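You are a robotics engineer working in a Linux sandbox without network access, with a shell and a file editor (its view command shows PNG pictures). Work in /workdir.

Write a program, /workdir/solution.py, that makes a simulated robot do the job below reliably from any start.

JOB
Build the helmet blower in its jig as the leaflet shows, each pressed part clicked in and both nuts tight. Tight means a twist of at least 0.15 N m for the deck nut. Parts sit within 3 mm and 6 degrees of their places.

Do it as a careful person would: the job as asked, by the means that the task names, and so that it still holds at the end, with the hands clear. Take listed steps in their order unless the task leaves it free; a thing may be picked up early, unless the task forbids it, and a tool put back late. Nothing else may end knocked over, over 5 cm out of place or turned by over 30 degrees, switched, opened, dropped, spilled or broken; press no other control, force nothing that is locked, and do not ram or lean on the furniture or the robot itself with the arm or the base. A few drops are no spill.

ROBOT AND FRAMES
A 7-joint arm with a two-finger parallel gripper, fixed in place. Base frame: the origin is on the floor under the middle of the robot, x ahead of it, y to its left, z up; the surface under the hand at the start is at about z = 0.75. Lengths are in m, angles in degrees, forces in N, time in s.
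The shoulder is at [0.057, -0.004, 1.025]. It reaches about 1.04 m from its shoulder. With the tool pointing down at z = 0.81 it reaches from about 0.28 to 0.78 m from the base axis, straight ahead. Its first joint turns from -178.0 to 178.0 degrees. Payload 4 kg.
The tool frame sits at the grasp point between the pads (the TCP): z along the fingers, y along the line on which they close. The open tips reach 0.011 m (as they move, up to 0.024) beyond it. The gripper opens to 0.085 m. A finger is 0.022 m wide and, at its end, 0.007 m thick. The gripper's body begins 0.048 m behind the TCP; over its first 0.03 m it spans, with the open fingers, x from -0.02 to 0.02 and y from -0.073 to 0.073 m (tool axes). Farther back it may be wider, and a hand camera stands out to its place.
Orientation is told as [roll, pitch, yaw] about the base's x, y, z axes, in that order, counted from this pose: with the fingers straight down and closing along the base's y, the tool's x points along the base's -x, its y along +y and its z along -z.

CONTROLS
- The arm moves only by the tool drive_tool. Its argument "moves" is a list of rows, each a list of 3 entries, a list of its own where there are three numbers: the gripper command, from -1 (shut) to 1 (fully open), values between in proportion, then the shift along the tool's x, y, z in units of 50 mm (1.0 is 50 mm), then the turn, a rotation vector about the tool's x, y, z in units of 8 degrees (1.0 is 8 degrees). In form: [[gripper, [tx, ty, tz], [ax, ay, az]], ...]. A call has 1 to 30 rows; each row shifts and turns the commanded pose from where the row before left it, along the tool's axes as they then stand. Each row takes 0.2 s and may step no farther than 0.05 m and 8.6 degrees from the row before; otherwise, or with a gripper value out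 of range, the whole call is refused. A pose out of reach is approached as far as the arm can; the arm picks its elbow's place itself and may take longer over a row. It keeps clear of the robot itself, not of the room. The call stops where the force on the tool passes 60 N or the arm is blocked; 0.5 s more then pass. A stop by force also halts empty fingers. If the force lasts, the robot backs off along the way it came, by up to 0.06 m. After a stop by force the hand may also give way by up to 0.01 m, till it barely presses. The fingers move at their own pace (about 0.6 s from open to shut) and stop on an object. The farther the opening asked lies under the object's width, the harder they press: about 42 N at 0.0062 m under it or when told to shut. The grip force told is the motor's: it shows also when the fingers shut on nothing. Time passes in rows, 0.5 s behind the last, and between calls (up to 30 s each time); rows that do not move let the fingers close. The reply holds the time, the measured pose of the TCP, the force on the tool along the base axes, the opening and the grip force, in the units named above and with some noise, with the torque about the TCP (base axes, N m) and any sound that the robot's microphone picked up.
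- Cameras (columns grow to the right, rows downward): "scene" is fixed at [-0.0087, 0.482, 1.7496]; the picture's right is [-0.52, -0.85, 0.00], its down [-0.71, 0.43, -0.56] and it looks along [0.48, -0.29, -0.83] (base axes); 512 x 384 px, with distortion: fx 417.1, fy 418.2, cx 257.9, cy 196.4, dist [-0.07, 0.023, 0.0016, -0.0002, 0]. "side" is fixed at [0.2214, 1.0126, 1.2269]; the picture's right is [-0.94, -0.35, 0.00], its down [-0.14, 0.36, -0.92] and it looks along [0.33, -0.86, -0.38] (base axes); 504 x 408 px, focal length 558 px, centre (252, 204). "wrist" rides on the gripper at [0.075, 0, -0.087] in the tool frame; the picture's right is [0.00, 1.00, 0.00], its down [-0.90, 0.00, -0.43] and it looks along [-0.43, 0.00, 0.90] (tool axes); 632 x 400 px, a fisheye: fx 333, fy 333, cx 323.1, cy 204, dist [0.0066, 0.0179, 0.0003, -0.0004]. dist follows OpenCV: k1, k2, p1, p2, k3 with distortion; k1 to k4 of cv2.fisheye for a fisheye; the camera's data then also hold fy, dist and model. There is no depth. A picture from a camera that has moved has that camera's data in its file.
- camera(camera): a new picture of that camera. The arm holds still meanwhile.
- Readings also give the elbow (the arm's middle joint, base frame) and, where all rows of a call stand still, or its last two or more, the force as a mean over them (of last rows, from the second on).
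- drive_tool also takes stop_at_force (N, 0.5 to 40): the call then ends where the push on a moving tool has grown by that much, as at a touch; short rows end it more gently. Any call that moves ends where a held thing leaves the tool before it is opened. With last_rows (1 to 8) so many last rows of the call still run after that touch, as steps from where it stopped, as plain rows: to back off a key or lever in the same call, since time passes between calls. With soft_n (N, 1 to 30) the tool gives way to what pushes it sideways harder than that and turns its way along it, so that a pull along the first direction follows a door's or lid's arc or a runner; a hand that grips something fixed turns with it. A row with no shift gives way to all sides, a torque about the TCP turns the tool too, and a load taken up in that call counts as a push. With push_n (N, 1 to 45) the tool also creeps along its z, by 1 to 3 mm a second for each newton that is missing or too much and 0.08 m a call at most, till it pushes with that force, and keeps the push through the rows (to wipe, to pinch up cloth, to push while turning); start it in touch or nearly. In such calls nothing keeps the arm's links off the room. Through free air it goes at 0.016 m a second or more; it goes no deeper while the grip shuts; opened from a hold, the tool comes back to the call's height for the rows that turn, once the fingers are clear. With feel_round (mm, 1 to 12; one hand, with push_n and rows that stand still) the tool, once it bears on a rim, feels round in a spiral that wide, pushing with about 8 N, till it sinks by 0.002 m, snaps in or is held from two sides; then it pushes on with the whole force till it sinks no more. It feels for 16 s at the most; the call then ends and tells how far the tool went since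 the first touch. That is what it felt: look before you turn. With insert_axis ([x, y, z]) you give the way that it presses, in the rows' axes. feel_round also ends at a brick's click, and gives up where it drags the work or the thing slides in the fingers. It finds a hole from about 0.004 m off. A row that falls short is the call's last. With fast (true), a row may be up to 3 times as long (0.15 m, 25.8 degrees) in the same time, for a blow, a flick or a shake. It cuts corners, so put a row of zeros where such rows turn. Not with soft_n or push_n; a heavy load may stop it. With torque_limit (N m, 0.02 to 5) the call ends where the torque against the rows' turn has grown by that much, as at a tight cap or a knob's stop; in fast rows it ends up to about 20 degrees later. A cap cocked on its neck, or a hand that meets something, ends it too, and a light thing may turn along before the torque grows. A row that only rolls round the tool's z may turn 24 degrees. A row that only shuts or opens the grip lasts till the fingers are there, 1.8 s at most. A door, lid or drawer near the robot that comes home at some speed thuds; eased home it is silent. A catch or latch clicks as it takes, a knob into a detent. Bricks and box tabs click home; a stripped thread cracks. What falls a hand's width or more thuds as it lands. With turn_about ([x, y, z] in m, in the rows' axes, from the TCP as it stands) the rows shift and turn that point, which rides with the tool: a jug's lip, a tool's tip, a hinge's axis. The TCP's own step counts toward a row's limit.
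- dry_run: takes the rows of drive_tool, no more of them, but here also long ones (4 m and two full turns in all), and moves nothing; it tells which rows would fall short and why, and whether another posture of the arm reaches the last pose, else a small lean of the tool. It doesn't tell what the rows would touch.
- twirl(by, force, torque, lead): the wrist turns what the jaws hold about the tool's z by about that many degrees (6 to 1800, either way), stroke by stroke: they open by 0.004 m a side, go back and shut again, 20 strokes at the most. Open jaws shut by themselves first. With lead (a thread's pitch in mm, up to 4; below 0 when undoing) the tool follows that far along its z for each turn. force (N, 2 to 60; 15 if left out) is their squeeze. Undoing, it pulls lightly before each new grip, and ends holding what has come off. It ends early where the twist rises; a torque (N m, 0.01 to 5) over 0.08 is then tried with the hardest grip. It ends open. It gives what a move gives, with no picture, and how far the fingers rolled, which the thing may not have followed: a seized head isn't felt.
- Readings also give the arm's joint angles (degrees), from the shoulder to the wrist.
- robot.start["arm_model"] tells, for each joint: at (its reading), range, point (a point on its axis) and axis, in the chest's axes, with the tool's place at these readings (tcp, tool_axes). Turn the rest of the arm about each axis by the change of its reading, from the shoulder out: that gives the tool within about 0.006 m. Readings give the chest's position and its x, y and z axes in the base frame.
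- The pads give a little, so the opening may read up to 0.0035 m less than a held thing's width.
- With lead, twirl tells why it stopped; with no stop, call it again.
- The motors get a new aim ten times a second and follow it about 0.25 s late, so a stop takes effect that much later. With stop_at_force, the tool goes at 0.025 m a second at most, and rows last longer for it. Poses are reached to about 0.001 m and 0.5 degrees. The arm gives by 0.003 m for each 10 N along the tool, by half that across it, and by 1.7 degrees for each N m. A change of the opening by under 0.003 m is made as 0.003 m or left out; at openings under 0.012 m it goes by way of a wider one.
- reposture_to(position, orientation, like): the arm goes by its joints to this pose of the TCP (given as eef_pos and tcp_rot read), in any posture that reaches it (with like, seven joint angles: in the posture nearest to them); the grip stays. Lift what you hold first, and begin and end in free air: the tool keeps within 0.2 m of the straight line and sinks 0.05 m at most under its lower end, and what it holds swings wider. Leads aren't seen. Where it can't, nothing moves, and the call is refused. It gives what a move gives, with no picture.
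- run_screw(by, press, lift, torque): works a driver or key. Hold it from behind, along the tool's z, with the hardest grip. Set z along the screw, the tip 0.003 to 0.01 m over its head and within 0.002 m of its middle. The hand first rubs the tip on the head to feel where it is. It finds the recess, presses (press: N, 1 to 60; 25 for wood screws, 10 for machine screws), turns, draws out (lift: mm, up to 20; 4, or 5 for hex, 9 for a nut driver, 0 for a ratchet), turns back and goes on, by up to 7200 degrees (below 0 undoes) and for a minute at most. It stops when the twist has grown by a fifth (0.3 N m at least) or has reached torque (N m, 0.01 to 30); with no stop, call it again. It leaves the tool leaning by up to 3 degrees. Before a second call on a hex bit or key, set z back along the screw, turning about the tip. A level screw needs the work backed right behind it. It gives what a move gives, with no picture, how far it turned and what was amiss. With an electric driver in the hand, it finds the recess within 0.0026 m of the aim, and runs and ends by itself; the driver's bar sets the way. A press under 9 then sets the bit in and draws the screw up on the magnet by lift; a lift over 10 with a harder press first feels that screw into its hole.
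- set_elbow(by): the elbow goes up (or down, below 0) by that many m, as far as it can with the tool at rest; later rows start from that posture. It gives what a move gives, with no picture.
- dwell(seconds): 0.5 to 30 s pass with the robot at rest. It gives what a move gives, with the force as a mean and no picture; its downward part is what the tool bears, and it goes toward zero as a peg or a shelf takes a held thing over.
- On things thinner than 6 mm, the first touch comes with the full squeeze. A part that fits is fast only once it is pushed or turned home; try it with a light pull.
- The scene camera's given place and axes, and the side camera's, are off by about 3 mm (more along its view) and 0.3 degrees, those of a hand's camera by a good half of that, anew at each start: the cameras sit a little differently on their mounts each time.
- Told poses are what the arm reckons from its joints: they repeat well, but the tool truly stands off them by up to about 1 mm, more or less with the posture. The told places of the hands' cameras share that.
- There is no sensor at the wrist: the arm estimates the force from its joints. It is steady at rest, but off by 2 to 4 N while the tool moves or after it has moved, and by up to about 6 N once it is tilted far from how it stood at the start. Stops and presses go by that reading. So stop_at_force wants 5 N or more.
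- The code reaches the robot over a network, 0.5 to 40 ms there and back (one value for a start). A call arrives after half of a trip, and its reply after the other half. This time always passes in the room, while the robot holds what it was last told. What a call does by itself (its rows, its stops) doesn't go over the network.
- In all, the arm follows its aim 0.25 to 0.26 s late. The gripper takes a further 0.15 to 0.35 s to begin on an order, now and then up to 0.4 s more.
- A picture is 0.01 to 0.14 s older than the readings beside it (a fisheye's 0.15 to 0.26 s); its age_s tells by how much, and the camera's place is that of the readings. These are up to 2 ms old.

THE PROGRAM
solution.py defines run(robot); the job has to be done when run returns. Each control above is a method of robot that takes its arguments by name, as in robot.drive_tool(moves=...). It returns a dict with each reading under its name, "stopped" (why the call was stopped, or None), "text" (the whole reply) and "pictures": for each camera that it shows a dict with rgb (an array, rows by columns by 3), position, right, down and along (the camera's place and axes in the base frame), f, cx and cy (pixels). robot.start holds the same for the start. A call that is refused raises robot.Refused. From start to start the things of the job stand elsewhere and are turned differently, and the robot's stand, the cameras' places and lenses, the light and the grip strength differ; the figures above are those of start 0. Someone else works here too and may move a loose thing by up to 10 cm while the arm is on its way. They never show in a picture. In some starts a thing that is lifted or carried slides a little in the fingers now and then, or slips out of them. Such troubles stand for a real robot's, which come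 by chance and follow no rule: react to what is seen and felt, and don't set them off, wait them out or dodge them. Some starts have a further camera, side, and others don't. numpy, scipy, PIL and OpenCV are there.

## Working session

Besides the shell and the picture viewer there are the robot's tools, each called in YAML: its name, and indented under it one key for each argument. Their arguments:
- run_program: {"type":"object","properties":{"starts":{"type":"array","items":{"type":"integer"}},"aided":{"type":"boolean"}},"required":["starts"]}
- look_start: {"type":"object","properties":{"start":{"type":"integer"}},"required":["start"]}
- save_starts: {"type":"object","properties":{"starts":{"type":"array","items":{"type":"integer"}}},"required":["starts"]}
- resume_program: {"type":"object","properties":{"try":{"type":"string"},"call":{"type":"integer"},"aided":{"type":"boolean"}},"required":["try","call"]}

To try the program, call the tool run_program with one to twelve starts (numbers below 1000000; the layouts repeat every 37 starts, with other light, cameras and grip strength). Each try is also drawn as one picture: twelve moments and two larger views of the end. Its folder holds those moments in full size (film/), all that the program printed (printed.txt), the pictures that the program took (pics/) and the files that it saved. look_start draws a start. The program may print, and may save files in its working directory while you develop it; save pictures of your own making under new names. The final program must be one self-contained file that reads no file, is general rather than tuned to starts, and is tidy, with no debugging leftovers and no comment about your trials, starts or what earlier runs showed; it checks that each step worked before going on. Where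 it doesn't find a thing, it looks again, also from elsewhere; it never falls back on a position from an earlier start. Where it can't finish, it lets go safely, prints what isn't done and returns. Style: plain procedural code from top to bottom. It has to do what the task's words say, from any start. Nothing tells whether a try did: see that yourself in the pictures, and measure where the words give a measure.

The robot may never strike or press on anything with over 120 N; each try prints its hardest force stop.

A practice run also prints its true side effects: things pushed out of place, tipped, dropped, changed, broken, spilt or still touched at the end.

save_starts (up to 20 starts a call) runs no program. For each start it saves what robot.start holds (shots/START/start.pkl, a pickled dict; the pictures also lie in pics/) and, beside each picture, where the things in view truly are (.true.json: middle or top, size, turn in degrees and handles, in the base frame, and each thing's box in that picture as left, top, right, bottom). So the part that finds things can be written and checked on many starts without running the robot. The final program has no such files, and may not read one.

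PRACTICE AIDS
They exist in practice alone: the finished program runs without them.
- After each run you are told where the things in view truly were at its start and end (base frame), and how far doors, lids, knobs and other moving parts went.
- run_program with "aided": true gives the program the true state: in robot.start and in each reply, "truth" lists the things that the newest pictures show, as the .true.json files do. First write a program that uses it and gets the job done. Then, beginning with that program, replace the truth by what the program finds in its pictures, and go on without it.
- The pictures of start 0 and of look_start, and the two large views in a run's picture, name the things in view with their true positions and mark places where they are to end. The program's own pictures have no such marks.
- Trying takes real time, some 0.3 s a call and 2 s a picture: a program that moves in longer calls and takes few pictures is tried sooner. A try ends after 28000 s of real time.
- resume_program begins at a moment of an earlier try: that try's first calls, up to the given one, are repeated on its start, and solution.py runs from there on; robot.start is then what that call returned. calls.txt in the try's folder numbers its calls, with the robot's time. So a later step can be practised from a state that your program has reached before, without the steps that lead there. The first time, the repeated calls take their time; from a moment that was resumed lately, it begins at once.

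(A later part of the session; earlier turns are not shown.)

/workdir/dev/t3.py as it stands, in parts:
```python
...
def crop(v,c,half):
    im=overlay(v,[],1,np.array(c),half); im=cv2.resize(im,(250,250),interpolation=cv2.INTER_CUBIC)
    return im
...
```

View /workdir/dev/ends032_scene.png

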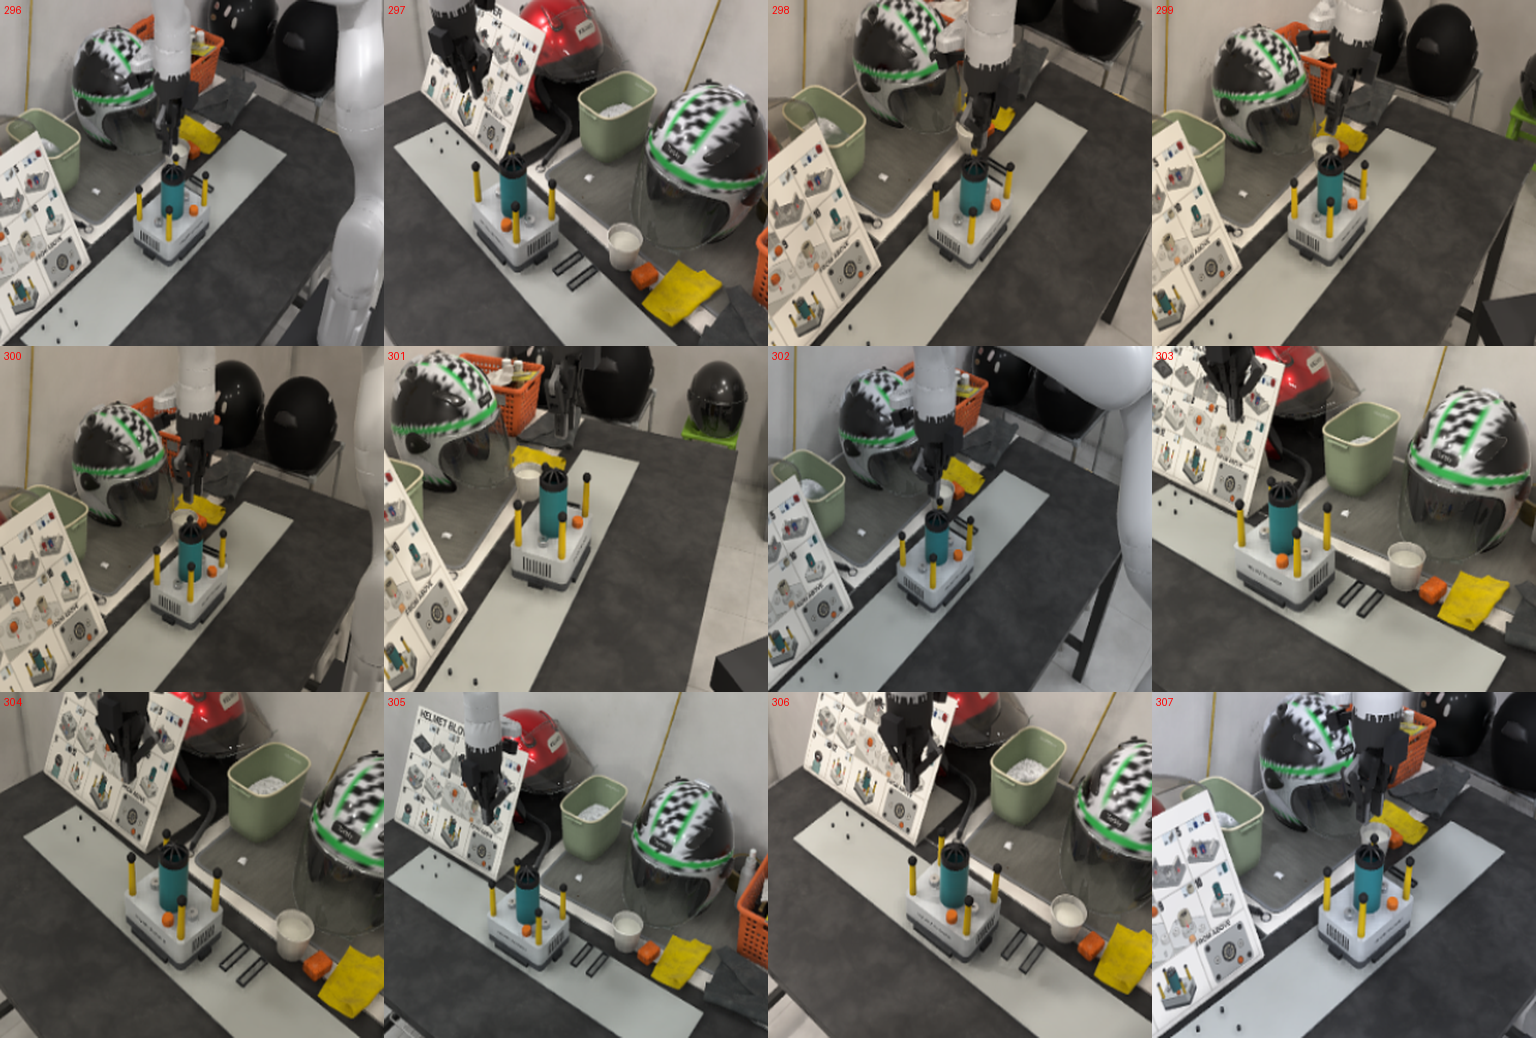

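```bash
cd /workdir && sed -n 1975,2185p solution.py; ls runs/032_start301/pics | grep wrist.png | tail -12
```

```text
        part.turnovers += 1
        turn_over_later(part)
        raise Trouble("the cutout is taken to be upside down, as there was no click")
    if on_trial(part):
        part.T = raised(part.T, height)
        if part.kind == "guard":
            judge_duct(part, height)


def grip_nut(part, wrist, squeeze):
    """Takes a new grip on a nut on its stud, from that turn of the wrist."""
    set_opening(NUT + 0.006)
    roll(lean_and_wrist(S.aim)[1] - wrist)
    tips = max(0.0055, 0.009 - 0.0006 * part.strokes)
    if not move(tool_at(part.T[:3, 3] + (tips + fingertip(NUT)) * UP, wrist), step=0.008, settle=1):
        raise Trouble("the hand can not get round the " + part.name)
    set_opening(NUT - squeeze)
    gone, in_the_way = S.width < NUT - 0.003, S.width > NUT + 0.003
    if gone or in_the_way:
        set_opening(NUT + 0.006)
        if gone or part.strokes == 0:
            part.seated, part.askew, part.strokes = False, True, 0
        raise Trouble("the " + part.name + " is not between the fingers as it should be")


def withstands_twist():
    """Turns the gripped nut on a little. It is tight if its corners force the fingers apart instead of following them:
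    that takes about 0.012 N m for each newton of the grip."""
    if S.reply["grip_force"] < 25:
        set_opening(NUT - 0.010)
    narrowest = S.width
    for _ in range(6):
        roll(12)
        narrowest = min(narrowest, S.width)
        if S.width > narrowest + 0.0008:
            return True
    return False


def screw_down(part):
    """Runs a nut that rests on its stud down, stroke by stroke, till it is tight and lies on the deck."""
    set_opening(NUT + 0.006)
    travel(tool_at(part.T[:3, 3] + (0.03 + fingertip(NUT)) * UP, 119))
    tight = False
    while not tight and part.strokes < 18:
        grip_nut(part, 119, 0.0035)
        drive([raised(S.aim, -0.001)])
        roll(238)
        part.strokes += 1
        if part.strokes >= 10:
            grip_nut(part, -40, 0.0055)
            tight = withstands_twist()
    set_opening(NUT + 0.006)
    rise_over(part)
    if not tight or abs(poke(part, 6)) > 0.003:
        raise Stuck("the " + part.name + " does not come tight on the deck")


# ---------------------------------------------------------------- the job

def list_parts():
    """The leaflet's steps: each part, the part that takes it, its seat there and how deep it goes in (mm)."""
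    steps = [("motor", "motor", "base", (0, 0, FLOOR), 8), ("fan", "fan", "base", (0, 0, 35), 11)]
    steps += [(side + " filter", "filter", "base", (*at, FLOOR), 12) for side, at in zip(("right", "left"), SLOTS)]
    steps += [("timer", "timer", "base", (*TIMER_AT, FLOOR), 8), ("cutout", "cutout", "base", (*CUTOUT_AT, FLOOR), 8),
              ("deck", "deck", "base", (0, 0, RIM), 14)]
    steps += [(side + " nut", "nut", "deck", (*at, 44), 8.3) for side, at in zip(("right", "left"), STUDS)]
    steps += [("timer wheel", "wheel", "deck", (*TIMER_AT, 45), 10), ("heater ring", "heater", "deck", (0, 0, 44), 15),
              ("duct", "duct", "deck", (0, 0, 44), 15), ("guard", "guard", "duct", (0, 0, 82.3), 7.7)]
    steps += [("prop " + str(k + 1), "prop", "deck", (*at, 44), 9) for k, at in enumerate(CORNERS)]
    for name, kind, host, seat, depth in steps:
        part = new_part(name, kind)
        part.host, part.seat, part.depth = host, shift(*np.array(seat) * MM), depth * MM
        part.approach = {"deck": 65, "duct": 42}.get(kind, depth + 15) * MM


def find_jig():
    """Finds the jig roughly from the fixed camera and then with the wrist camera. Returns the views of the bench."""
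    picture = S.robot.start["pictures"]["scene"]
    for aside in (0.4, -0.5, 0.0):
        _, S.jig = guess_jig(make_view(picture))
        unwind(apply(S.jig, (-0.25, 0, 0)))
        views = survey(WHOLE_BENCH)
        jig = find_base(views)
        if jig is not None:
            S.jig = jig
            return views
        unwind(np.array([0.1, aside, 0.0]))
        picture = S.robot.camera(camera="scene")["pictures"]["scene"]
    raise Stuck("the jig can not be found")


def look_round():
    """Finds the jig and the parts."""
    views = find_jig()
    base = new_part("base", "base", S.jig, fixed=True)
    close = circle_round(0.012, 0.225)
    base.T = S.jig = calibrate_camera(close, S.jig)
    for view in views:
        view["T"] = view["told"] @ S.mount
    S.earlier = [bare(view) for view in views + close]
    del close
    find_parts(views)
    if any(part.T is None for part in S.parts):
        find_parts(views + survey(WHOLE_BENCH_AGAIN, (-60, -120, -90)))


def take_nearest(part):
    """Of the loose parts of one kind, lets the one nearest to the robot stand for this step."""
    alike = [other for other in loose_parts() if other.kind == part.kind]
    if alike:
        other = min(alike, key=lambda item: norm(item.T[:2, 3] - S.shoulder[:2]))
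        for key in ("T", "parked", "last_seen", "missed", "faint", "askew"):
            vars(part)[key], vars(other)[key] = vars(other)[key], vars(part)[key]


def make_room(part):
    """Moves away one of the loose parts that stand nearest to this one, or else pushes it into the open."""
    skin = apply(part.T, SHAPES[part.kind]["skin"])
    near = [(gap(skin, [(other.T, SHAPES[other.kind])], 0.08), other) for other in loose_parts() if other is not part]
    for far, other in sorted(near, key=lambda item: item[0]):
        if far < 0.08 and not other.parked:
            locate(other)
            plan = next_move(other, to_seat=False)
            if plan:
                pick_up(other, plan)
                put_down()
                return
    way = plan_push(part)
    if way is None:
        raise Stuck("the " + part.name + " can not be gripped where it is")
    push(part, *way)


def transfer(part):
    """Takes a loose part to its seat, or a step toward that. Returns whether it is known to be home."""
    locate(part)
    for other in missed_parts():
        locate(other)
    plan = next_move(part, to_seat=named(part.host).fixed)
    if plan is None:
        make_room(part)
        return False
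    pick_up(part, plan)
    if plan.leads_to != "seat":
        put_down()
        return False
    height = insert(part)
    return S.clicks > 0 if part.kind in CLICKS_IN else part.kind != "nut" and abs(height) < 0.0015


def fit_part(part):
    """Brings a part home, or puts it aside if the part that takes it is not yet home."""
    take_nearest(part)
    hand_is_free = True
    for _ in range(20):
        try:
            if not hand_is_free:
                free_the_hand()
                hand_is_free = True
            if not part.seated:
                part.fixed = transfer(part)
            if part.seated and not part.fixed:
                (screw_down if part.kind == "nut" else press_home)(part)
                part.fixed = part.seated
        except Trouble as trouble:
            print("Trying again:", trouble)
            hand_is_free = False
        if part.fixed:
            part.T = part.T if on_trial(part) else part.home
            part.clicked, S.clicks = S.clicks > 0, 0
        if part.fixed or part.parked and not named(part.host).fixed:
            return
    raise Stuck("the " + part.name + " could not be fitted")


def parts_to_fit():
    return [part for part in S.parts if not part.fixed]


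def build():
    while parts_to_fit():
        part = parts_to_fit()[0]
        fit_part(part)
        if part.kind == "deck":
            remember_the_deck()


def leave():
    """Sets down what the hand may still hold and takes it clear."""
    for _ in range(3):
        try:
            free_the_hand()
            break
        except Trouble as trouble:
            print("Trying again:", trouble)
    move(within_reach(raised(S.aim, 0.05)))


def run(robot):
    begin(robot)
    list_parts()
    try:
        look_round()
        build()
    except (Stuck, Trouble) as reason:
        print("Stopped:", reason)
    leave()
    not_done = [part.name + " (seated, but no click heard)" * part.fixed for part in S.parts
                if not part.fixed or part.kind in CLICKS_IN and not part.clicked]
    print("Not done: " + ", ".join(not_done) if not_done else "The blower is built.")
751_wrist.png
753_wrist.png
755_wrist.png
763_wrist.png
783_wrist.png
785_wrist.png
787_wrist.png
797_wrist.png
814_wrist.png
816_wrist.png
818_wrist.png
827_wrist.png
```

```bash
cd /workdir && python3 - <<'E'
from PIL import Image, ImageDraw
import glob
fs=sorted(glob.glob('runs/032_start301/pics/*wrist.png'))
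pick=fs[-32::3][:12]
M=Image.new('RGB',(474*3,300*4))
for i,f in enumerate(pick):
    t=Image.open(f).convert('RGB').resize((474,300),Image.LANCZOS)
    ImageDraw.Draw(t).text((4,4),f.split('/')[-1],fill=(255,0,0))
    M.paste(t,((i%3)*474,(i//3)*300))
M.save('dev/n301.png')
E
```

```text
(no output)
```

View /workdir/dev/n301.png

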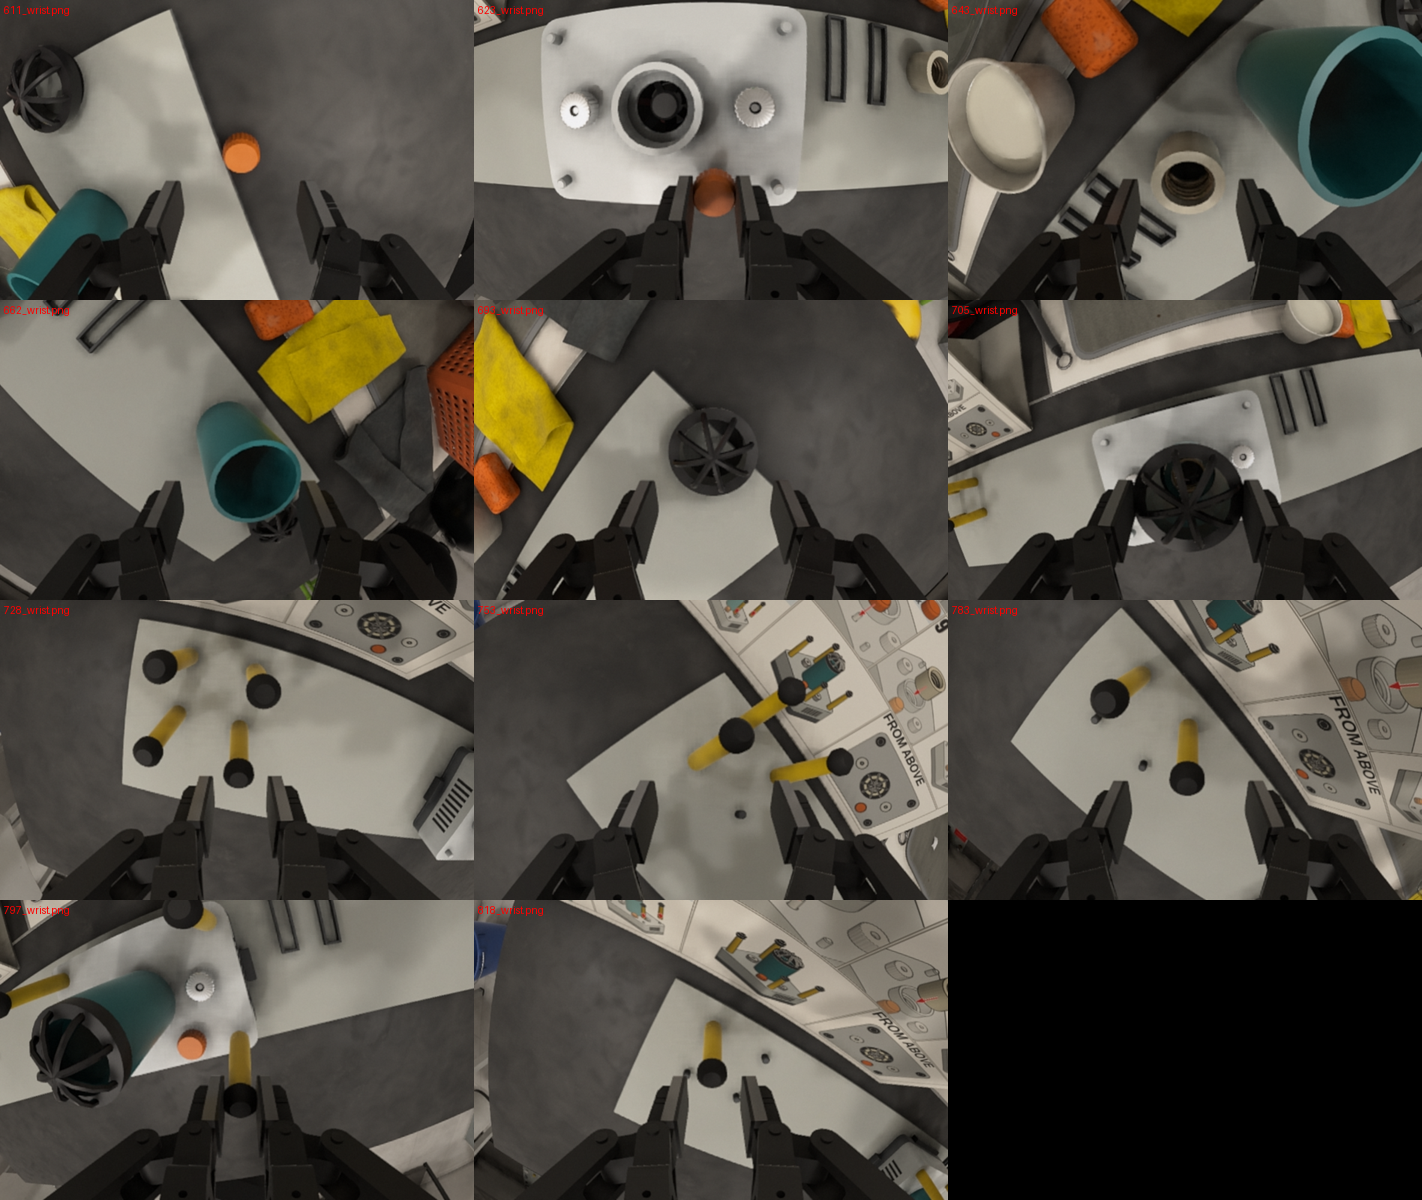

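run_program:
  starts: [308,309,315,318,319,320,321,322,323,324,326,332]
  aided: false

```text
start 308: the program ran to its end; ended at 1282 s after 710 calls; force stops 0; side effects: none; picture: runs/033_start308/film.png
truly, at the start (base frame, m): air filter middle [0.352, -0.585, 0.78], turned -135.0 degrees; air filter middle [0.32, -0.617, 0.78], turned -135.0 degrees; blower deck middle [0.549, -0.314, 0.785], turned 58.0 degrees; heater ring middle [0.277, -0.659, 0.771], turned -135.0 degrees; fan motor middle [0.274, -0.516, 0.771], turned -42.0 degrees; fan middle [0.237, -0.584, 0.767], turned -135.0 degrees; thermal cutout middle [0.185, -0.631, 0.77], turned -135.0 degrees; timer middle [0.147, -0.67, 0.79], turned -135.0 degrees; deck nut middle [0.635, -0.202, 0.762], turned 118.0 degrees; deck nut middle [0.696, -0.124, 0.762], turned 19.0 degrees; air duct middle [0.221, -0.716, 0.801], turned -135.0 degrees; nozzle guard middle [0.128, -0.812, 0.772], turned 35.0 degrees; timer wheel middle [0.165, -0.749, 0.763], turned -4.0 degrees; liner prop middle [0.661, -0.23, 0.798], turned -135.0 degrees; liner prop middle [0.697, -0.265, 0.798], turned -135.0 degrees; liner prop middle [0.7, -0.191, 0.798], turned -135.0 degrees
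truly, at the end (base frame, m): air filter middle [0.369, -0.511, 0.784], turned -135.0 degrees; air filter middle [0.47, -0.411, 0.784], turned -135.0 degrees; blower deck middle [0.42, -0.46, 0.803], turned -135.0 degrees; heater ring middle [0.419, -0.459, 0.833], turned -90.0 degrees; fan motor middle [0.42, -0.461, 0.781], turned 75.0 degrees; fan middle [0.42, -0.462, 0.802], turned -104.0 degrees; thermal cutout middle [0.41, -0.409, 0.774], turned -135.0 degrees; timer middle [0.368, -0.451, 0.795], turned -135.0 degrees; deck nut middle [0.383, -0.498, 0.824], turned 49.0 degrees; deck nut middle [0.456, -0.424, 0.824], turned -49.0 degrees; air duct middle [0.42, -0.46, 0.863], turned -105.0 degrees; nozzle guard middle [0.42, -0.46, 0.918], turned 105.0 degrees; timer wheel middle [0.368, -0.451, 0.826], turned -36.0 degrees; liner prop middle [0.403, -0.543, 0.861], turned 180.0 degrees; liner prop middle [0.337, -0.476, 0.861], turned -165.0 degrees; liner prop middle [0.502, -0.444, 0.861], turned -166.0 degrees
Trying again: the timer does not go in
The blower is built.

start 309: the program ran to its end; ended at 1326 s after 724 calls; force stops 0; side effects: none; picture: runs/033_start309/film.png
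truly, at the start (base frame, m): air filter middle [0.316, -0.549, 0.78], turned -135.0 degrees; air filter middle [0.284, -0.581, 0.78], turned -135.0 degrees; blower deck middle [0.472, -0.225, 0.785], turned 7.0 degrees; heater ring middle [0.242, -0.624, 0.771], turned -135.0 degrees; fan motor middle [0.253, -0.493, 0.777], turned -135.0 degrees; fan middle [0.201, -0.548, 0.767], turned -135.0 degrees; thermal cutout middle [0.16, -0.574, 0.763], turned -50.0 degrees; timer middle [0.071, -0.605, 0.763], turned 128.0 degrees; deck nut middle [0.574, -0.099, 0.756], turned -55.0 degrees; deck nut middle [0.647, -0.077, 0.762], turned 126.0 degrees; air duct middle [0.185, -0.68, 0.801], turned -135.0 degrees; nozzle guard middle [0.088, -0.76, 0.773], turned -129.0 degrees; timer wheel middle [0.097, -0.671, 0.763], turned 6.0 degrees; liner prop middle [0.626, -0.194, 0.798], turned -135.0 degrees; liner prop middle [0.661, -0.23, 0.798], turned -135.0 degrees; liner prop middle [0.665, -0.155, 0.798], turned -135.0 degrees
truly, at the end (base frame, m): air filter middle [0.333, -0.476, 0.784], turned -135.0 degrees; air filter middle [0.433, -0.375, 0.784], turned -135.0 degrees; blower deck middle [0.383, -0.425, 0.803], turned -135.0 degrees; heater ring middle [0.383, -0.425, 0.833], turned -105.0 degrees; fan motor middle [0.383, -0.426, 0.781], turned -135.0 degrees; fan middle [0.383, -0.426, 0.802], turned -116.0 degrees; thermal cutout middle [0.373, -0.374, 0.774], turned 45.0 degrees; timer middle [0.331, -0.416, 0.794], turned -135.0 degrees; deck nut middle [0.347, -0.463, 0.824], turned -116.0 degrees; deck nut middle [0.42, -0.389, 0.824], turned 36.0 degrees; air duct middle [0.383, -0.425, 0.863], turned -127.0 degrees; nozzle guard middle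 [0.383, -0.425, 0.918], turned -75.0 degrees; timer wheel middle [0.331, -0.416, 0.826], turned 22.0 degrees; liner prop middle [0.367, -0.508, 0.861], turned 179.0 degrees; liner prop middle [0.3, -0.442, 0.861], turned 180.0 degrees; liner prop middle [0.465, -0.409, 0.861], turned -165.0 degrees
The blower is built.

start 315: the program ran to its end; ended at 1380 s after 744 calls; force stops 0; side effects: none; picture: runs/033_start315/film.png
truly, at the start (base frame, m): air filter middle [0.352, -0.585, 0.78], turned -135.0 degrees; air filter middle [0.32, -0.617, 0.78], turned -135.0 degrees; blower deck middle [0.483, -0.285, 0.785], turned -44.0 degrees; heater ring middle [0.277, -0.659, 0.771], turned -135.0 degrees; fan motor middle [0.489, -0.574, 0.765], turned 120.0 degrees; fan middle [0.237, -0.584, 0.767], turned -135.0 degrees; thermal cutout middle [0.141, -0.643, 0.763], turned 129.0 degrees; timer middle [0.167, -0.694, 0.766], turned 97.0 degrees; deck nut middle [0.617, -0.262, 0.762], turned -44.0 degrees; deck nut middle [0.631, -0.132, 0.762], turned -108.0 degrees; air duct middle [0.221, -0.716, 0.801], turned -135.0 degrees; nozzle guard middle [0.104, -0.789, 0.772], turned -59.0 degrees; timer wheel middle [0.059, -0.738, 0.76], turned 171.0 degrees; liner prop middle [0.661, -0.23, 0.798], turned -135.0 degrees; liner prop middle [0.697, -0.265, 0.798], turned -135.0 degrees; liner prop middle [0.7, -0.191, 0.798], turned -135.0 degrees
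truly, at the end (base frame, m): air filter middle [0.368, -0.512, 0.784], turned -135.0 degrees; air filter middle [0.469, -0.412, 0.784], turned -135.0 degrees; blower deck middle [0.419, -0.461, 0.803], turned -135.0 degrees; heater ring middle [0.419, -0.461, 0.833], turned -90.0 degrees; fan motor middle [0.419, -0.462, 0.781], turned -134.0 degrees; fan middle [0.419, -0.462, 0.802], turned -104.0 degrees; thermal cutout middle [0.409, -0.409, 0.774], turned 45.0 degrees; timer middle [0.366, -0.452, 0.794], turned -135.0 degrees; deck nut middle [0.456, -0.425, 0.824], turned -123.0 degrees; deck nut middle [0.382, -0.499, 0.824], turned 147.0 degrees; air duct middle [0.419, -0.461, 0.863], turned -122.0 degrees; nozzle guard middle [0.419, -0.461, 0.918], turned -14.0 degrees; timer wheel middle [0.366, -0.452, 0.826], turned -131.0 degrees; liner prop middle [0.402, -0.543, 0.861], turned -179.0 degrees; liner prop middle [0.336, -0.477, 0.861], turned -164.0 degrees; liner prop middle [0.502, -0.445, 0.861], turned -169.0 degrees
The blower is built.

start 318: the program ran to its end; ended at 1381 s after 746 calls; force stops 0; side effects: none; picture: runs/033_start318/film.png
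truly, at the start (base frame, m): air filter middle [0.387, -0.479, 0.78], turned -135.0 degrees; air filter middle [0.355, -0.511, 0.78], turned -135.0 degrees; blower deck middle [0.569, -0.197, 0.785], turned -72.0 degrees; heater ring middle [0.313, -0.553, 0.771], turned -135.0 degrees; fan motor middle [0.547, -0.451, 0.765], turned -110.0 degrees; fan middle [0.322, -0.419, 0.767], turned -23.0 degrees; thermal cutout middle [0.227, -0.536, 0.763], turned -78.0 degrees; timer middle [0.159, -0.56, 0.766], turned 8.0 degrees; deck nut middle [0.656, -0.018, 0.756], turned 58.0 degrees; deck nut middle [0.718, -0.048, 0.762], turned 129.0 degrees; air duct middle [0.256, -0.61, 0.801], turned -135.0 degrees; nozzle guard middle [0.183, -0.648, 0.774], turned -59.0 degrees; timer wheel middle [0.204, -0.579, 0.763], turned 16.0 degrees; liner prop middle [0.697, -0.124, 0.798], turned -135.0 degrees; liner prop middle [0.732, -0.159, 0.798], turned -135.0 degrees; liner prop middle [0.735, -0.085, 0.798], turned -135.0 degrees
truly, at the end (base frame, m): air filter middle [0.404, -0.405, 0.784], turned -135.0 degrees; air filter middle [0.505, -0.305, 0.784], turned 45.0 degrees; blower deck middle [0.455, -0.355, 0.803], turned -135.0 degrees; heater ring middle [0.456, -0.355, 0.833], turned -45.0 degrees; fan motor middle [0.454, -0.355, 0.781], turned 134.0 degrees; fan middle [0.455, -0.355, 0.802], turned -16.0 degrees; thermal cutout middle [0.445, -0.303, 0.774], turned 45.0 degrees; timer middle [0.402, -0.345, 0.795], turned 44.0 degrees; deck nut middle [0.417, -0.392, 0.824], turned -1.0 degrees; deck nut middle [0.491, -0.319, 0.824], turned 143.0 degrees; air duct middle [0.455, -0.355, 0.863], turned -105.0 degrees; nozzle guard middle [0.455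, -0.355, 0.918], turned -30.0 degrees; timer wheel middle [0.402, -0.345, 0.826], turned 2.0 degrees; liner prop middle [0.439, -0.438, 0.861], turned -165.0 degrees; liner prop middle [0.373, -0.371, 0.861], turned -165.0 degrees; liner prop middle [0.538, -0.339, 0.861], turned -165.0 degrees
Trying again: the arm did not get where it was sent
Trying again: the timer wheel is not seen where it was
The blower is built.

start 319: the program ran to its end; ended at 1447 s after 792 calls; force stops 0; side effects: none; picture: runs/033_start319/film.png
truly, at the start (base frame, m): air filter middle [0.357, -0.638, 0.78], turned -148.0 degrees; air filter middle [0.284, -0.652, 0.78], turned -135.0 degrees; blower deck middle [0.484, -0.324, 0.785], turned -70.0 degrees; heater ring middle [0.242, -0.694, 0.771], turned -135.0 degrees; fan motor middle [0.253, -0.564, 0.777], turned -135.0 degrees; fan middle [0.201, -0.619, 0.767], turned -135.0 degrees; thermal cutout middle [0.15, -0.666, 0.77], turned -135.0 degrees; timer middle [0.156, -0.802, 0.766], turned 33.0 degrees; deck nut middle [0.621, -0.126, 0.759], turned 150.0 degrees; deck nut middle [0.703, -0.195, 0.762], turned 171.0 degrees; air duct middle [0.185, -0.751, 0.801], turned -135.0 degrees; nozzle guard middle [0.081, -0.832, 0.772], turned -91.0 degrees; timer wheel middle [0.022, -0.762, 0.762], turned -88.0 degrees; liner prop middle [0.626, -0.265, 0.798], turned -135.0 degrees; liner prop middle [0.661, -0.3, 0.798], turned -135.0 degrees; liner prop middle [0.665, -0.226, 0.798], turned -135.0 degrees
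truly, at the end (base frame, m): air filter middle [0.434, -0.447, 0.784], turned -135.0 degrees; air filter middle [0.333, -0.547, 0.784], turned -135.0 degrees; blower deck middle [0.384, -0.496, 0.803], turned -135.0 degrees; heater ring middle [0.384, -0.496, 0.833], turned -120.0 degrees; fan motor middle [0.384, -0.497, 0.781], turned -135.0 degrees; fan middle [0.383, -0.497, 0.802], turned -120.0 degrees; thermal cutout middle [0.374, -0.445, 0.774], turned -135.0 degrees; timer middle [0.331, -0.487, 0.794], turned -135.0 degrees; deck nut middle [0.347, -0.534, 0.824], turned 108.0 degrees; deck nut middle [0.42, -0.46, 0.824], turned 46.0 degrees; air duct middle [0.384, -0.496, 0.863], turned -134.0 degrees; nozzle guard middle [0.384, -0.496, 0.918], turned -29.0 degrees; timer wheel middle [0.331, -0.487, 0.826], turned -30.0 degrees; liner prop middle [0.367, -0.578, 0.861], turned -162.0 degrees; liner prop middle [0.301, -0.512, 0.861], turned -164.0 degrees; liner prop middle [0.466, -0.48, 0.861], turned -165.0 degrees
Trying again: the arm did not get where it was sent
The blower is built.

start 320: the program ran to its end; ended at 1516 s after 811 calls; force stops 0; side effects: none; picture: runs/033_start320/film.png
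truly, at the start (base frame, m): air filter middle [0.316, -0.62, 0.78], turned -135.0 degrees; air filter middle [0.284, -0.652, 0.78], turned -135.0 degrees; blower deck middle [0.494, -0.361, 0.785], turned -43.0 degrees; heater ring middle [0.242, -0.694, 0.771], turned -135.0 degrees; fan motor middle [0.249, -0.544, 0.771], turned 135.0 degrees; fan middle [0.201, -0.619, 0.767], turned -135.0 degrees; thermal cutout middle [0.151, -0.65, 0.763], turned 26.0 degrees; timer middle [0.082, -0.706, 0.766], turned 153.0 degrees; deck nut middle [0.635, -0.147, 0.762], turned 143.0 degrees; deck nut middle [0.713, -0.198, 0.761], turned -10.0 degrees; air duct middle [0.185, -0.751, 0.801], turned -135.0 degrees; nozzle guard middle [0.125, -0.811, 0.774], turned -135.0 degrees; timer wheel middle [0.011, -0.766, 0.757], turned -67.0 degrees; liner prop middle [0.626, -0.265, 0.798], turned -135.0 degrees; liner prop middle [0.661, -0.3, 0.798], turned -135.0 degrees; liner prop middle [0.665, -0.226, 0.798], turned -135.0 degrees
truly, at the end (base frame, m): air filter middle [0.333, -0.548, 0.784], turned -135.0 degrees; air filter middle [0.433, -0.447, 0.784], turned -135.0 degrees; blower deck middle [0.384, -0.496, 0.803], turned -135.0 degrees; heater ring middle [0.383, -0.495, 0.833], turned -105.0 degrees; fan motor middle [0.383, -0.497, 0.781], turned -149.0 degrees; fan middle [0.383, -0.498, 0.802], turned -118.0 degrees; thermal cutout middle [0.374, -0.445, 0.774], turned 45.0 degrees; timer middle [0.331, -0.487, 0.794], turned -135.0 degrees; deck nut middle [0.347, -0.534, 0.824], turned 61.0 degrees; deck nut middle [0.42, -0.461, 0.824], turned -127.0 degrees; air duct middle [0.384, -0.496, 0.863], turned -119.0 degrees; nozzle guard middle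 [0.384, -0.496, 0.918], turned -105.0 degrees; timer wheel middle [0.331, -0.487, 0.826], turned 8.0 degrees; liner prop middle [0.367, -0.579, 0.861], turned -165.0 degrees; liner prop middle [0.301, -0.512, 0.861], turned -164.0 degrees; liner prop middle [0.466, -0.48, 0.861], turned -166.0 degrees
Trying again: the cutout is taken to be upside down, as there was no click
The blower is built.

start 321: the program ran to its end; ended at 1157 s after 661 calls; force stops 0; side effects: none; picture: runs/033_start321/film.png
truly, at the start (base frame, m): air filter middle [0.581, -0.196, 0.78], turned -100.0 degrees; air filter middle [0.562, -0.26, 0.78], turned -90.0 degrees; blower deck middle [0.522, 0.133, 0.785], turned -90.0 degrees; heater ring middle [0.562, -0.32, 0.771], turned -90.0 degrees; fan motor middle [0.477, -0.22, 0.777], turned -90.0 degrees; fan middle [0.48, -0.296, 0.767], turned -90.0 degrees; thermal cutout middle [0.477, -0.365, 0.77], turned -90.0 degrees; timer middle [0.43, -0.452, 0.765], turned 128.0 degrees; deck nut middle [0.427, 0.233, 0.756], turned 67.0 degrees; deck nut middle [0.57, 0.365, 0.76], turned -157.0 degrees; air duct middle [0.562, -0.4, 0.801], turned -90.0 degrees; nozzle guard middle [0.552, -0.535, 0.772], turned -136.0 degrees; timer wheel middle [0.477, -0.416, 0.763], turned 73.0 degrees; liner prop middle [0.53, 0.255, 0.798], turned -90.0 degrees; liner prop middle [0.58, 0.255, 0.798], turned -90.0 degrees; liner prop middle [0.53, 0.31, 0.798], turned -90.0 degrees
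truly, at the end (base frame, m): air filter middle [0.522, -0.152, 0.784], turned -90.0 degrees; air filter middle [0.523, -0.01, 0.784], turned -90.0 degrees; blower deck middle [0.522, -0.08, 0.803], turned -90.0 degrees; heater ring middle [0.52, -0.08, 0.833], turned -60.0 degrees; fan motor middle [0.522, -0.08, 0.781], turned -90.0 degrees; fan middle [0.522, -0.081, 0.802], turned -75.0 degrees; thermal cutout middle [0.478, -0.05, 0.774], turned -90.0 degrees; timer middle [0.478, -0.11, 0.794], turned 90.0 degrees; deck nut middle [0.522, -0.132, 0.824], turned -2.0 degrees; deck nut middle [0.523, -0.028, 0.824], turned 57.0 degrees; air duct middle [0.522, -0.08, 0.863], turned -60.0 degrees; nozzle guard middle [0.522, -0.08, 0.918], turned -74.0 degrees; timer wheel middle [0.478, -0.11, 0.826], turned 118.0 degrees; liner prop middle [0.568, -0.151, 0.861], turned -136.0 degrees; liner prop middle [0.474, -0.15, 0.861], turned -136.0 degrees; liner prop middle [0.569, -0.011, 0.861], turned -120.0 degrees
The blower is built.

start 322: the program ran to its end; ended at 1280 s after 712 calls; force stops 0; side effects: none; picture: runs/033_start322/film.png
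truly, at the start (base frame, m): air filter middle [0.524, -0.484, 0.774], turned 135.0 degrees; air filter middle [0.355, -0.581, 0.78], turned -135.0 degrees; blower deck middle [0.583, -0.265, 0.785], turned 38.0 degrees; heater ring middle [0.313, -0.624, 0.771], turned -135.0 degrees; fan motor middle [0.344, -0.489, 0.771], turned -121.0 degrees; fan middle [0.248, -0.534, 0.767], turned -44.0 degrees; thermal cutout middle [0.283, -0.582, 0.763], turned 24.0 degrees; timer middle [0.147, -0.595, 0.763], turned 168.0 degrees; deck nut middle [0.658, -0.14, 0.762], turned 139.0 degrees; deck nut middle [0.729, -0.08, 0.762], turned -21.0 degrees; air duct middle [0.256, -0.68, 0.801], turned -135.0 degrees; nozzle guard middle [0.196, -0.74, 0.774], turned -135.0 degrees; timer wheel middle [0.115, -0.667, 0.763], turned -82.0 degrees; liner prop middle [0.697, -0.194, 0.798], turned -135.0 degrees; liner prop middle [0.732, -0.23, 0.798], turned -135.0 degrees; liner prop middle [0.735, -0.155, 0.798], turned -135.0 degrees
truly, at the end (base frame, m): air filter middle [0.505, -0.376, 0.784], turned -135.0 degrees; air filter middle [0.403, -0.476, 0.784], turned -135.0 degrees; blower deck middle [0.455, -0.426, 0.803], turned -135.0 degrees; heater ring middle [0.454, -0.426, 0.833], turned -90.0 degrees; fan motor middle [0.454, -0.426, 0.781], turned 60.0 degrees; fan middle [0.455, -0.426, 0.802], turned -24.0 degrees; thermal cutout middle [0.444, -0.374, 0.774], turned 45.0 degrees; timer middle [0.402, -0.416, 0.795], turned -135.0 degrees; deck nut middle [0.417, -0.463, 0.824], turned 45.0 degrees; deck nut middle [0.491, -0.39, 0.824], turned -31.0 degrees; air duct middle [0.455, -0.426, 0.863], turned -105.0 degrees; nozzle guard middle [0.455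, -0.426, 0.918], turned -106.0 degrees; timer wheel middle [0.402, -0.416, 0.826], turned -34.0 degrees; liner prop middle [0.438, -0.509, 0.861], turned 179.0 degrees; liner prop middle [0.372, -0.442, 0.861], turned 180.0 degrees; liner prop middle [0.537, -0.41, 0.861], turned -166.0 degrees
The blower is built.

start 323: the program ran to its end; ended at 1192 s after 666 calls; force stops 0; side effects: none; picture: runs/033_start323/film.png
truly, at the start (base frame, m): air filter middle [0.562, -0.115, 0.78], turned -90.0 degrees; air filter middle [0.562, -0.16, 0.78], turned -90.0 degrees; blower deck middle [0.432, 0.233, 0.785], turned 159.0 degrees; heater ring middle [0.562, -0.22, 0.771], turned -90.0 degrees; fan motor middle [0.462, -0.112, 0.771], turned 107.0 degrees; fan middle [0.48, -0.196, 0.767], turned -90.0 degrees; thermal cutout middle [0.477, -0.265, 0.77], turned -90.0 degrees; timer middle [0.492, -0.396, 0.766], turned 150.0 degrees; deck nut middle [0.597, 0.171, 0.762], turned -105.0 degrees; deck nut middle [0.568, 0.463, 0.761], turned 71.0 degrees; air duct middle [0.562, -0.3, 0.801], turned -90.0 degrees; nozzle guard middle [0.562, -0.385, 0.774], turned -90.0 degrees; timer wheel middle [0.43, -0.426, 0.76], turned 101.0 degrees; liner prop middle [0.53, 0.355, 0.798], turned -90.0 degrees; liner prop middle [0.58, 0.355, 0.798], turned -90.0 degrees; liner prop middle [0.53, 0.41, 0.798], turned -90.0 degrees
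truly, at the end (base frame, m): air filter middle [0.522, -0.052, 0.784], turned -90.0 degrees; air filter middle [0.522, 0.09, 0.784], turned 90.0 degrees; blower deck middle [0.522, 0.02, 0.803], turned -90.0 degrees; heater ring middle [0.522, 0.02, 0.833], turned -46.0 degrees; fan motor middle [0.522, 0.02, 0.781], turned -14.0 degrees; fan middle [0.523, 0.019, 0.802], turned -60.0 degrees; thermal cutout middle [0.478, 0.05, 0.774], turned -90.0 degrees; timer middle [0.478, -0.01, 0.794], turned -90.0 degrees; deck nut middle [0.522, -0.032, 0.824], turned 171.0 degrees; deck nut middle [0.523, 0.072, 0.824], turned 11.0 degrees; air duct middle [0.522, 0.02, 0.863], turned -60.0 degrees; nozzle guard middle [0.522, 0.02, 0.918], turned -45.0 degrees; timer wheel middle [0.478, -0.01, 0.826], turned 76.0 degrees; liner prop middle [0.569, -0.05, 0.861], turned -121.0 degrees; liner prop middle [0.475, -0.05, 0.861], turned -121.0 degrees; liner prop middle [0.57, 0.09, 0.861], turned -120.0 degrees
The blower is built.

start 324: the program ran to its end; ended at 1310 s after 712 calls; force stops 0; side effects: none; picture: runs/033_start324/film.png
truly, at the start (base frame, m): air filter middle [0.582, -0.095, 0.78], turned 76.0 degrees; air filter middle [0.562, -0.16, 0.78], turned -90.0 degrees; blower deck middle [0.522, 0.233, 0.785], turned -90.0 degrees; heater ring middle [0.562, -0.22, 0.771], turned -90.0 degrees; fan motor middle [0.458, -0.135, 0.771], turned -129.0 degrees; fan middle [0.48, -0.196, 0.767], turned -90.0 degrees; thermal cutout middle [0.494, -0.262, 0.763], turned -168.0 degrees; timer middle [0.44, -0.327, 0.766], turned -30.0 degrees; deck nut middle [0.527, 0.458, 0.762], turned -160.0 degrees; deck nut middle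 [0.431, 0.169, 0.759], turned -12.0 degrees; air duct middle [0.562, -0.3, 0.801], turned -90.0 degrees; nozzle guard middle [0.551, -0.427, 0.773], turned -172.0 degrees; timer wheel middle [0.577, -0.355, 0.763], turned -177.0 degrees; liner prop middle [0.53, 0.355, 0.798], turned -90.0 degrees; liner prop middle [0.58, 0.355, 0.798], turned -90.0 degrees; liner prop middle [0.53, 0.41, 0.798], turned -90.0 degrees
truly, at the end (base frame, m): air filter middle [0.523, 0.091, 0.784], turned 90.0 degrees; air filter middle [0.523, -0.052, 0.784], turned -90.0 degrees; blower deck middle [0.522, 0.02, 0.803], turned -90.0 degrees; heater ring middle [0.522, 0.02, 0.833], turned -30.0 degrees; fan motor middle [0.523, 0.019, 0.781], turned -16.0 degrees; fan middle [0.523, 0.019, 0.802], turned -60.0 degrees; thermal cutout middle [0.479, 0.049, 0.774], turned -89.0 degrees; timer middle [0.479, -0.011, 0.794], turned 90.0 degrees; deck nut middle [0.523, 0.071, 0.824], turned -166.0 degrees; deck nut middle [0.523, -0.033, 0.824], turned -80.0 degrees; air duct middle [0.522, 0.02, 0.863], turned -60.0 degrees; nozzle guard middle [0.522, 0.02, 0.918], turned -74.0 degrees; timer wheel middle [0.479, -0.011, 0.826], turned -117.0 degrees; liner prop middle [0.569, -0.05, 0.861], turned -120.0 degrees; liner prop middle [0.475, -0.05, 0.861], turned -120.0 degrees; liner prop middle [0.569, 0.09, 0.861], turned -120.0 degrees
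The blower is built.

start 326: the program ran to its end; ended at 1393 s after 750 calls; force stops 0; side effects: none; picture: runs/033_start326/film.png
truly, at the start (base frame, m): air filter middle [0.387, -0.549, 0.78], turned -135.0 degrees; air filter middle [0.355, -0.581, 0.78], turned -135.0 degrees; blower deck middle [0.569, -0.271, 0.785], turned -41.0 degrees; heater ring middle [0.313, -0.624, 0.771], turned -135.0 degrees; fan motor middle [0.578, -0.47, 0.765], turned -52.0 degrees; fan middle [0.272, -0.548, 0.767], turned -135.0 degrees; thermal cutout middle [0.216, -0.581, 0.763], turned 25.0 degrees; timer middle [0.243, -0.742, 0.766], turned -46.0 degrees; deck nut middle [0.795, -0.128, 0.759], turned 36.0 degrees; deck nut middle [0.708, -0.061, 0.762], turned -99.0 degrees; air duct middle [0.256, -0.68, 0.801], turned -135.0 degrees; nozzle guard middle [0.173, -0.703, 0.774], turned -132.0 degrees; timer wheel middle [0.096, -0.708, 0.757], turned 166.0 degrees; liner prop middle [0.697, -0.194, 0.798], turned -135.0 degrees; liner prop middle [0.732, -0.23, 0.798], turned -135.0 degrees; liner prop middle [0.735, -0.155, 0.798], turned -135.0 degrees
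truly, at the end (base frame, m): air filter middle [0.404, -0.476, 0.784], turned -135.0 degrees; air filter middle [0.504, -0.376, 0.784], turned 45.0 degrees; blower deck middle [0.455, -0.425, 0.803], turned -136.0 degrees; heater ring middle [0.454, -0.426, 0.833], turned -90.0 degrees; fan motor middle [0.454, -0.426, 0.781], turned -95.0 degrees; fan middle [0.454, -0.427, 0.802], turned -105.0 degrees; thermal cutout middle [0.445, -0.374, 0.774], turned 45.0 degrees; timer middle [0.402, -0.416, 0.794], turned -135.0 degrees; deck nut middle [0.491, -0.389, 0.824], turned -125.0 degrees; deck nut middle [0.418, -0.463, 0.824], turned 176.0 degrees; air duct middle [0.455, -0.425, 0.863], turned -105.0 degrees; nozzle guard middle [0.455, -0.425, 0.918], turned -90.0 degrees; timer wheel middle [0.402, -0.416, 0.826], turned -105.0 degrees; liner prop middle [0.438, -0.508, 0.861], turned 180.0 degrees; liner prop middle [0.372, -0.441, 0.861], turned 179.0 degrees; liner prop middle [0.538, -0.41, 0.861], turned -165.0 degrees
The blower is built.

start 332: the program ran to its end; ended at 1228 s after 686 calls; force stops 0; side effects: none; picture: runs/033_start332/film.png
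truly, at the start (base frame, m): air filter middle [0.476, -0.184, 0.78], turned 92.0 degrees; air filter middle [0.562, -0.26, 0.78], turned -90.0 degrees; blower deck middle [0.502, 0.112, 0.785], turned -157.0 degrees; heater ring middle [0.562, -0.32, 0.771], turned -90.0 degrees; fan motor middle [0.488, -0.235, 0.771], turned 77.0 degrees; fan middle [0.467, -0.302, 0.767], turned 68.0 degrees; thermal cutout middle [0.477, -0.365, 0.77], turned -90.0 degrees; timer middle [0.469, -0.515, 0.766], turned -103.0 degrees; deck nut middle [0.479, 0.342, 0.762], turned 175.0 degrees; deck nut middle [0.437, 0.366, 0.76], turned 50.0 degrees; air duct middle [0.562, -0.4, 0.801], turned -90.0 degrees; nozzle guard middle [0.562, -0.485, 0.774], turned -90.0 degrees; timer wheel middle [0.443, -0.461, 0.763], turned -175.0 degrees; liner prop middle [0.53, 0.255, 0.798], turned -90.0 degrees; liner prop middle [0.58, 0.255, 0.798], turned -90.0 degrees; liner prop middle [0.53, 0.31, 0.798], turned -90.0 degrees
truly, at the end (base frame, m): air filter middle [0.522, -0.152, 0.784], turned 90.0 degrees; air filter middle [0.523, -0.009, 0.784], turned -90.0 degrees; blower deck middle [0.522, -0.079, 0.803], turned -91.0 degrees; heater ring middle [0.522, -0.079, 0.833], turned -60.0 degrees; fan motor middle [0.522, -0.08, 0.781], turned 180.0 degrees; fan middle [0.522, -0.08, 0.802], turned 93.0 degrees; thermal cutout middle [0.479, -0.05, 0.774], turned -91.0 degrees; timer middle [0.478, -0.11, 0.794], turned -91.0 degrees; deck nut middle [0.523, -0.028, 0.824], turned 85.0 degrees; deck nut middle [0.522, -0.132, 0.824], turned -128.0 degrees; air duct middle [0.522, -0.079, 0.863], turned -61.0 degrees; nozzle guard middle [0.522, -0.079, 0.918], turned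 -60.0 degrees; timer wheel middle [0.478, -0.11, 0.826], turned -115.0 degrees; liner prop middle [0.568, -0.15, 0.861], turned -136.0 degrees; liner prop middle [0.474, -0.149, 0.861], turned -136.0 degrees; liner prop middle [0.57, -0.01, 0.861], turned -121.0 degrees
The blower is built.
```

```bash
cd /workdir; cmp solution.py solution_032.py && echo unchanged; python3 - <<'E'
from PIL import Image, ImageDraw
import glob
S=[308,309,315,318,319,320,321,322,323,324,326,332]
M=Image.new('RGB',(384*4,346*3))
for i,s in enumerate(S):
    f=sorted(glob.glob(f'runs/033_start{s}/film/11_*.png'))[0]
    im=Image.open(f).convert('RGB'); w,h=im.size
    t=im.crop((int(w*.3),int(h*.15),int(w*.8),int(h*.75))).resize((384,346),Image.LANCZOS)
    ImageDraw.Draw(t).text((4,4),str(s),fill=(255,0,0))
    M.paste(t,((i%4)*384,(i//4)*346))
M.save('dev/ends033_scene.png')
E
cat runs/03[23]_start*/printed.txt | sort | uniq -c; echo tries with retries: $(grep -l "Trying again" runs/03[23]_start*/printed.txt | wc -l); grep -n "#" solution.py | grep -v "# ------" | head -30; grep -n -i "start [0-9]\|trial\|earlier run" solution.py
```

```text
unchanged
     24 The blower is built.
      6 Trying again: the arm did not get where it was sent
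      5 Trying again: the cutout is taken to be upside down, as there was no click
      1 Trying again: the fingers met something on the way down to the timer
      2 Trying again: the heater ring does not go in
      3 Trying again: the timer does not go in
      1 Trying again: the timer wheel is not seen where it was
tries with retries: 11
257:# Each kind's hue (degrees; None for greys), the turn about its axis after which it looks the same (0: any),
258:# whether it is the same upside down, and the ways it may rest: the usual ones, then those after a fall.
274:# The bench round the jig, in the jig's frame: x along the mat, y away from the robot, z up from the mat.
343:# What the program knows: the last reading, the commanded pose and opening, the jig, the parts, what is held,
344:# and the catches heard to click in during this step less those heard to pop out.
347:GIVE = 0.55 * MM  # how far the tool stays behind its aim for each newton that it pushes with
1352:# Where each kind is gripped (mm): its width between the pads, the yaw of the closing line from its y axis
1353:# (None: round), half the face's breadth, and the heights between which the face lies.
1370:# Squat parts fall upright by themselves when they are let go on their foot's edge, tilted so many degrees.
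1863:CATCH = 0.0013  # how high the guard rides on the duct's catch before it clicks
1864:# The opening with which the fingertips bear on each kind's top, and that top's height (mm).
1870:def on_trial(part):
1877:    return part.kind in CLICKS_IN and not on_trial(part)
1957:    """Ends the trial: the duct is the right way up if the guard rides on its catch. The guard comes off again."""
1978:    if on_trial(part):
2144:            part.T = part.T if on_trial(part) else part.home
```

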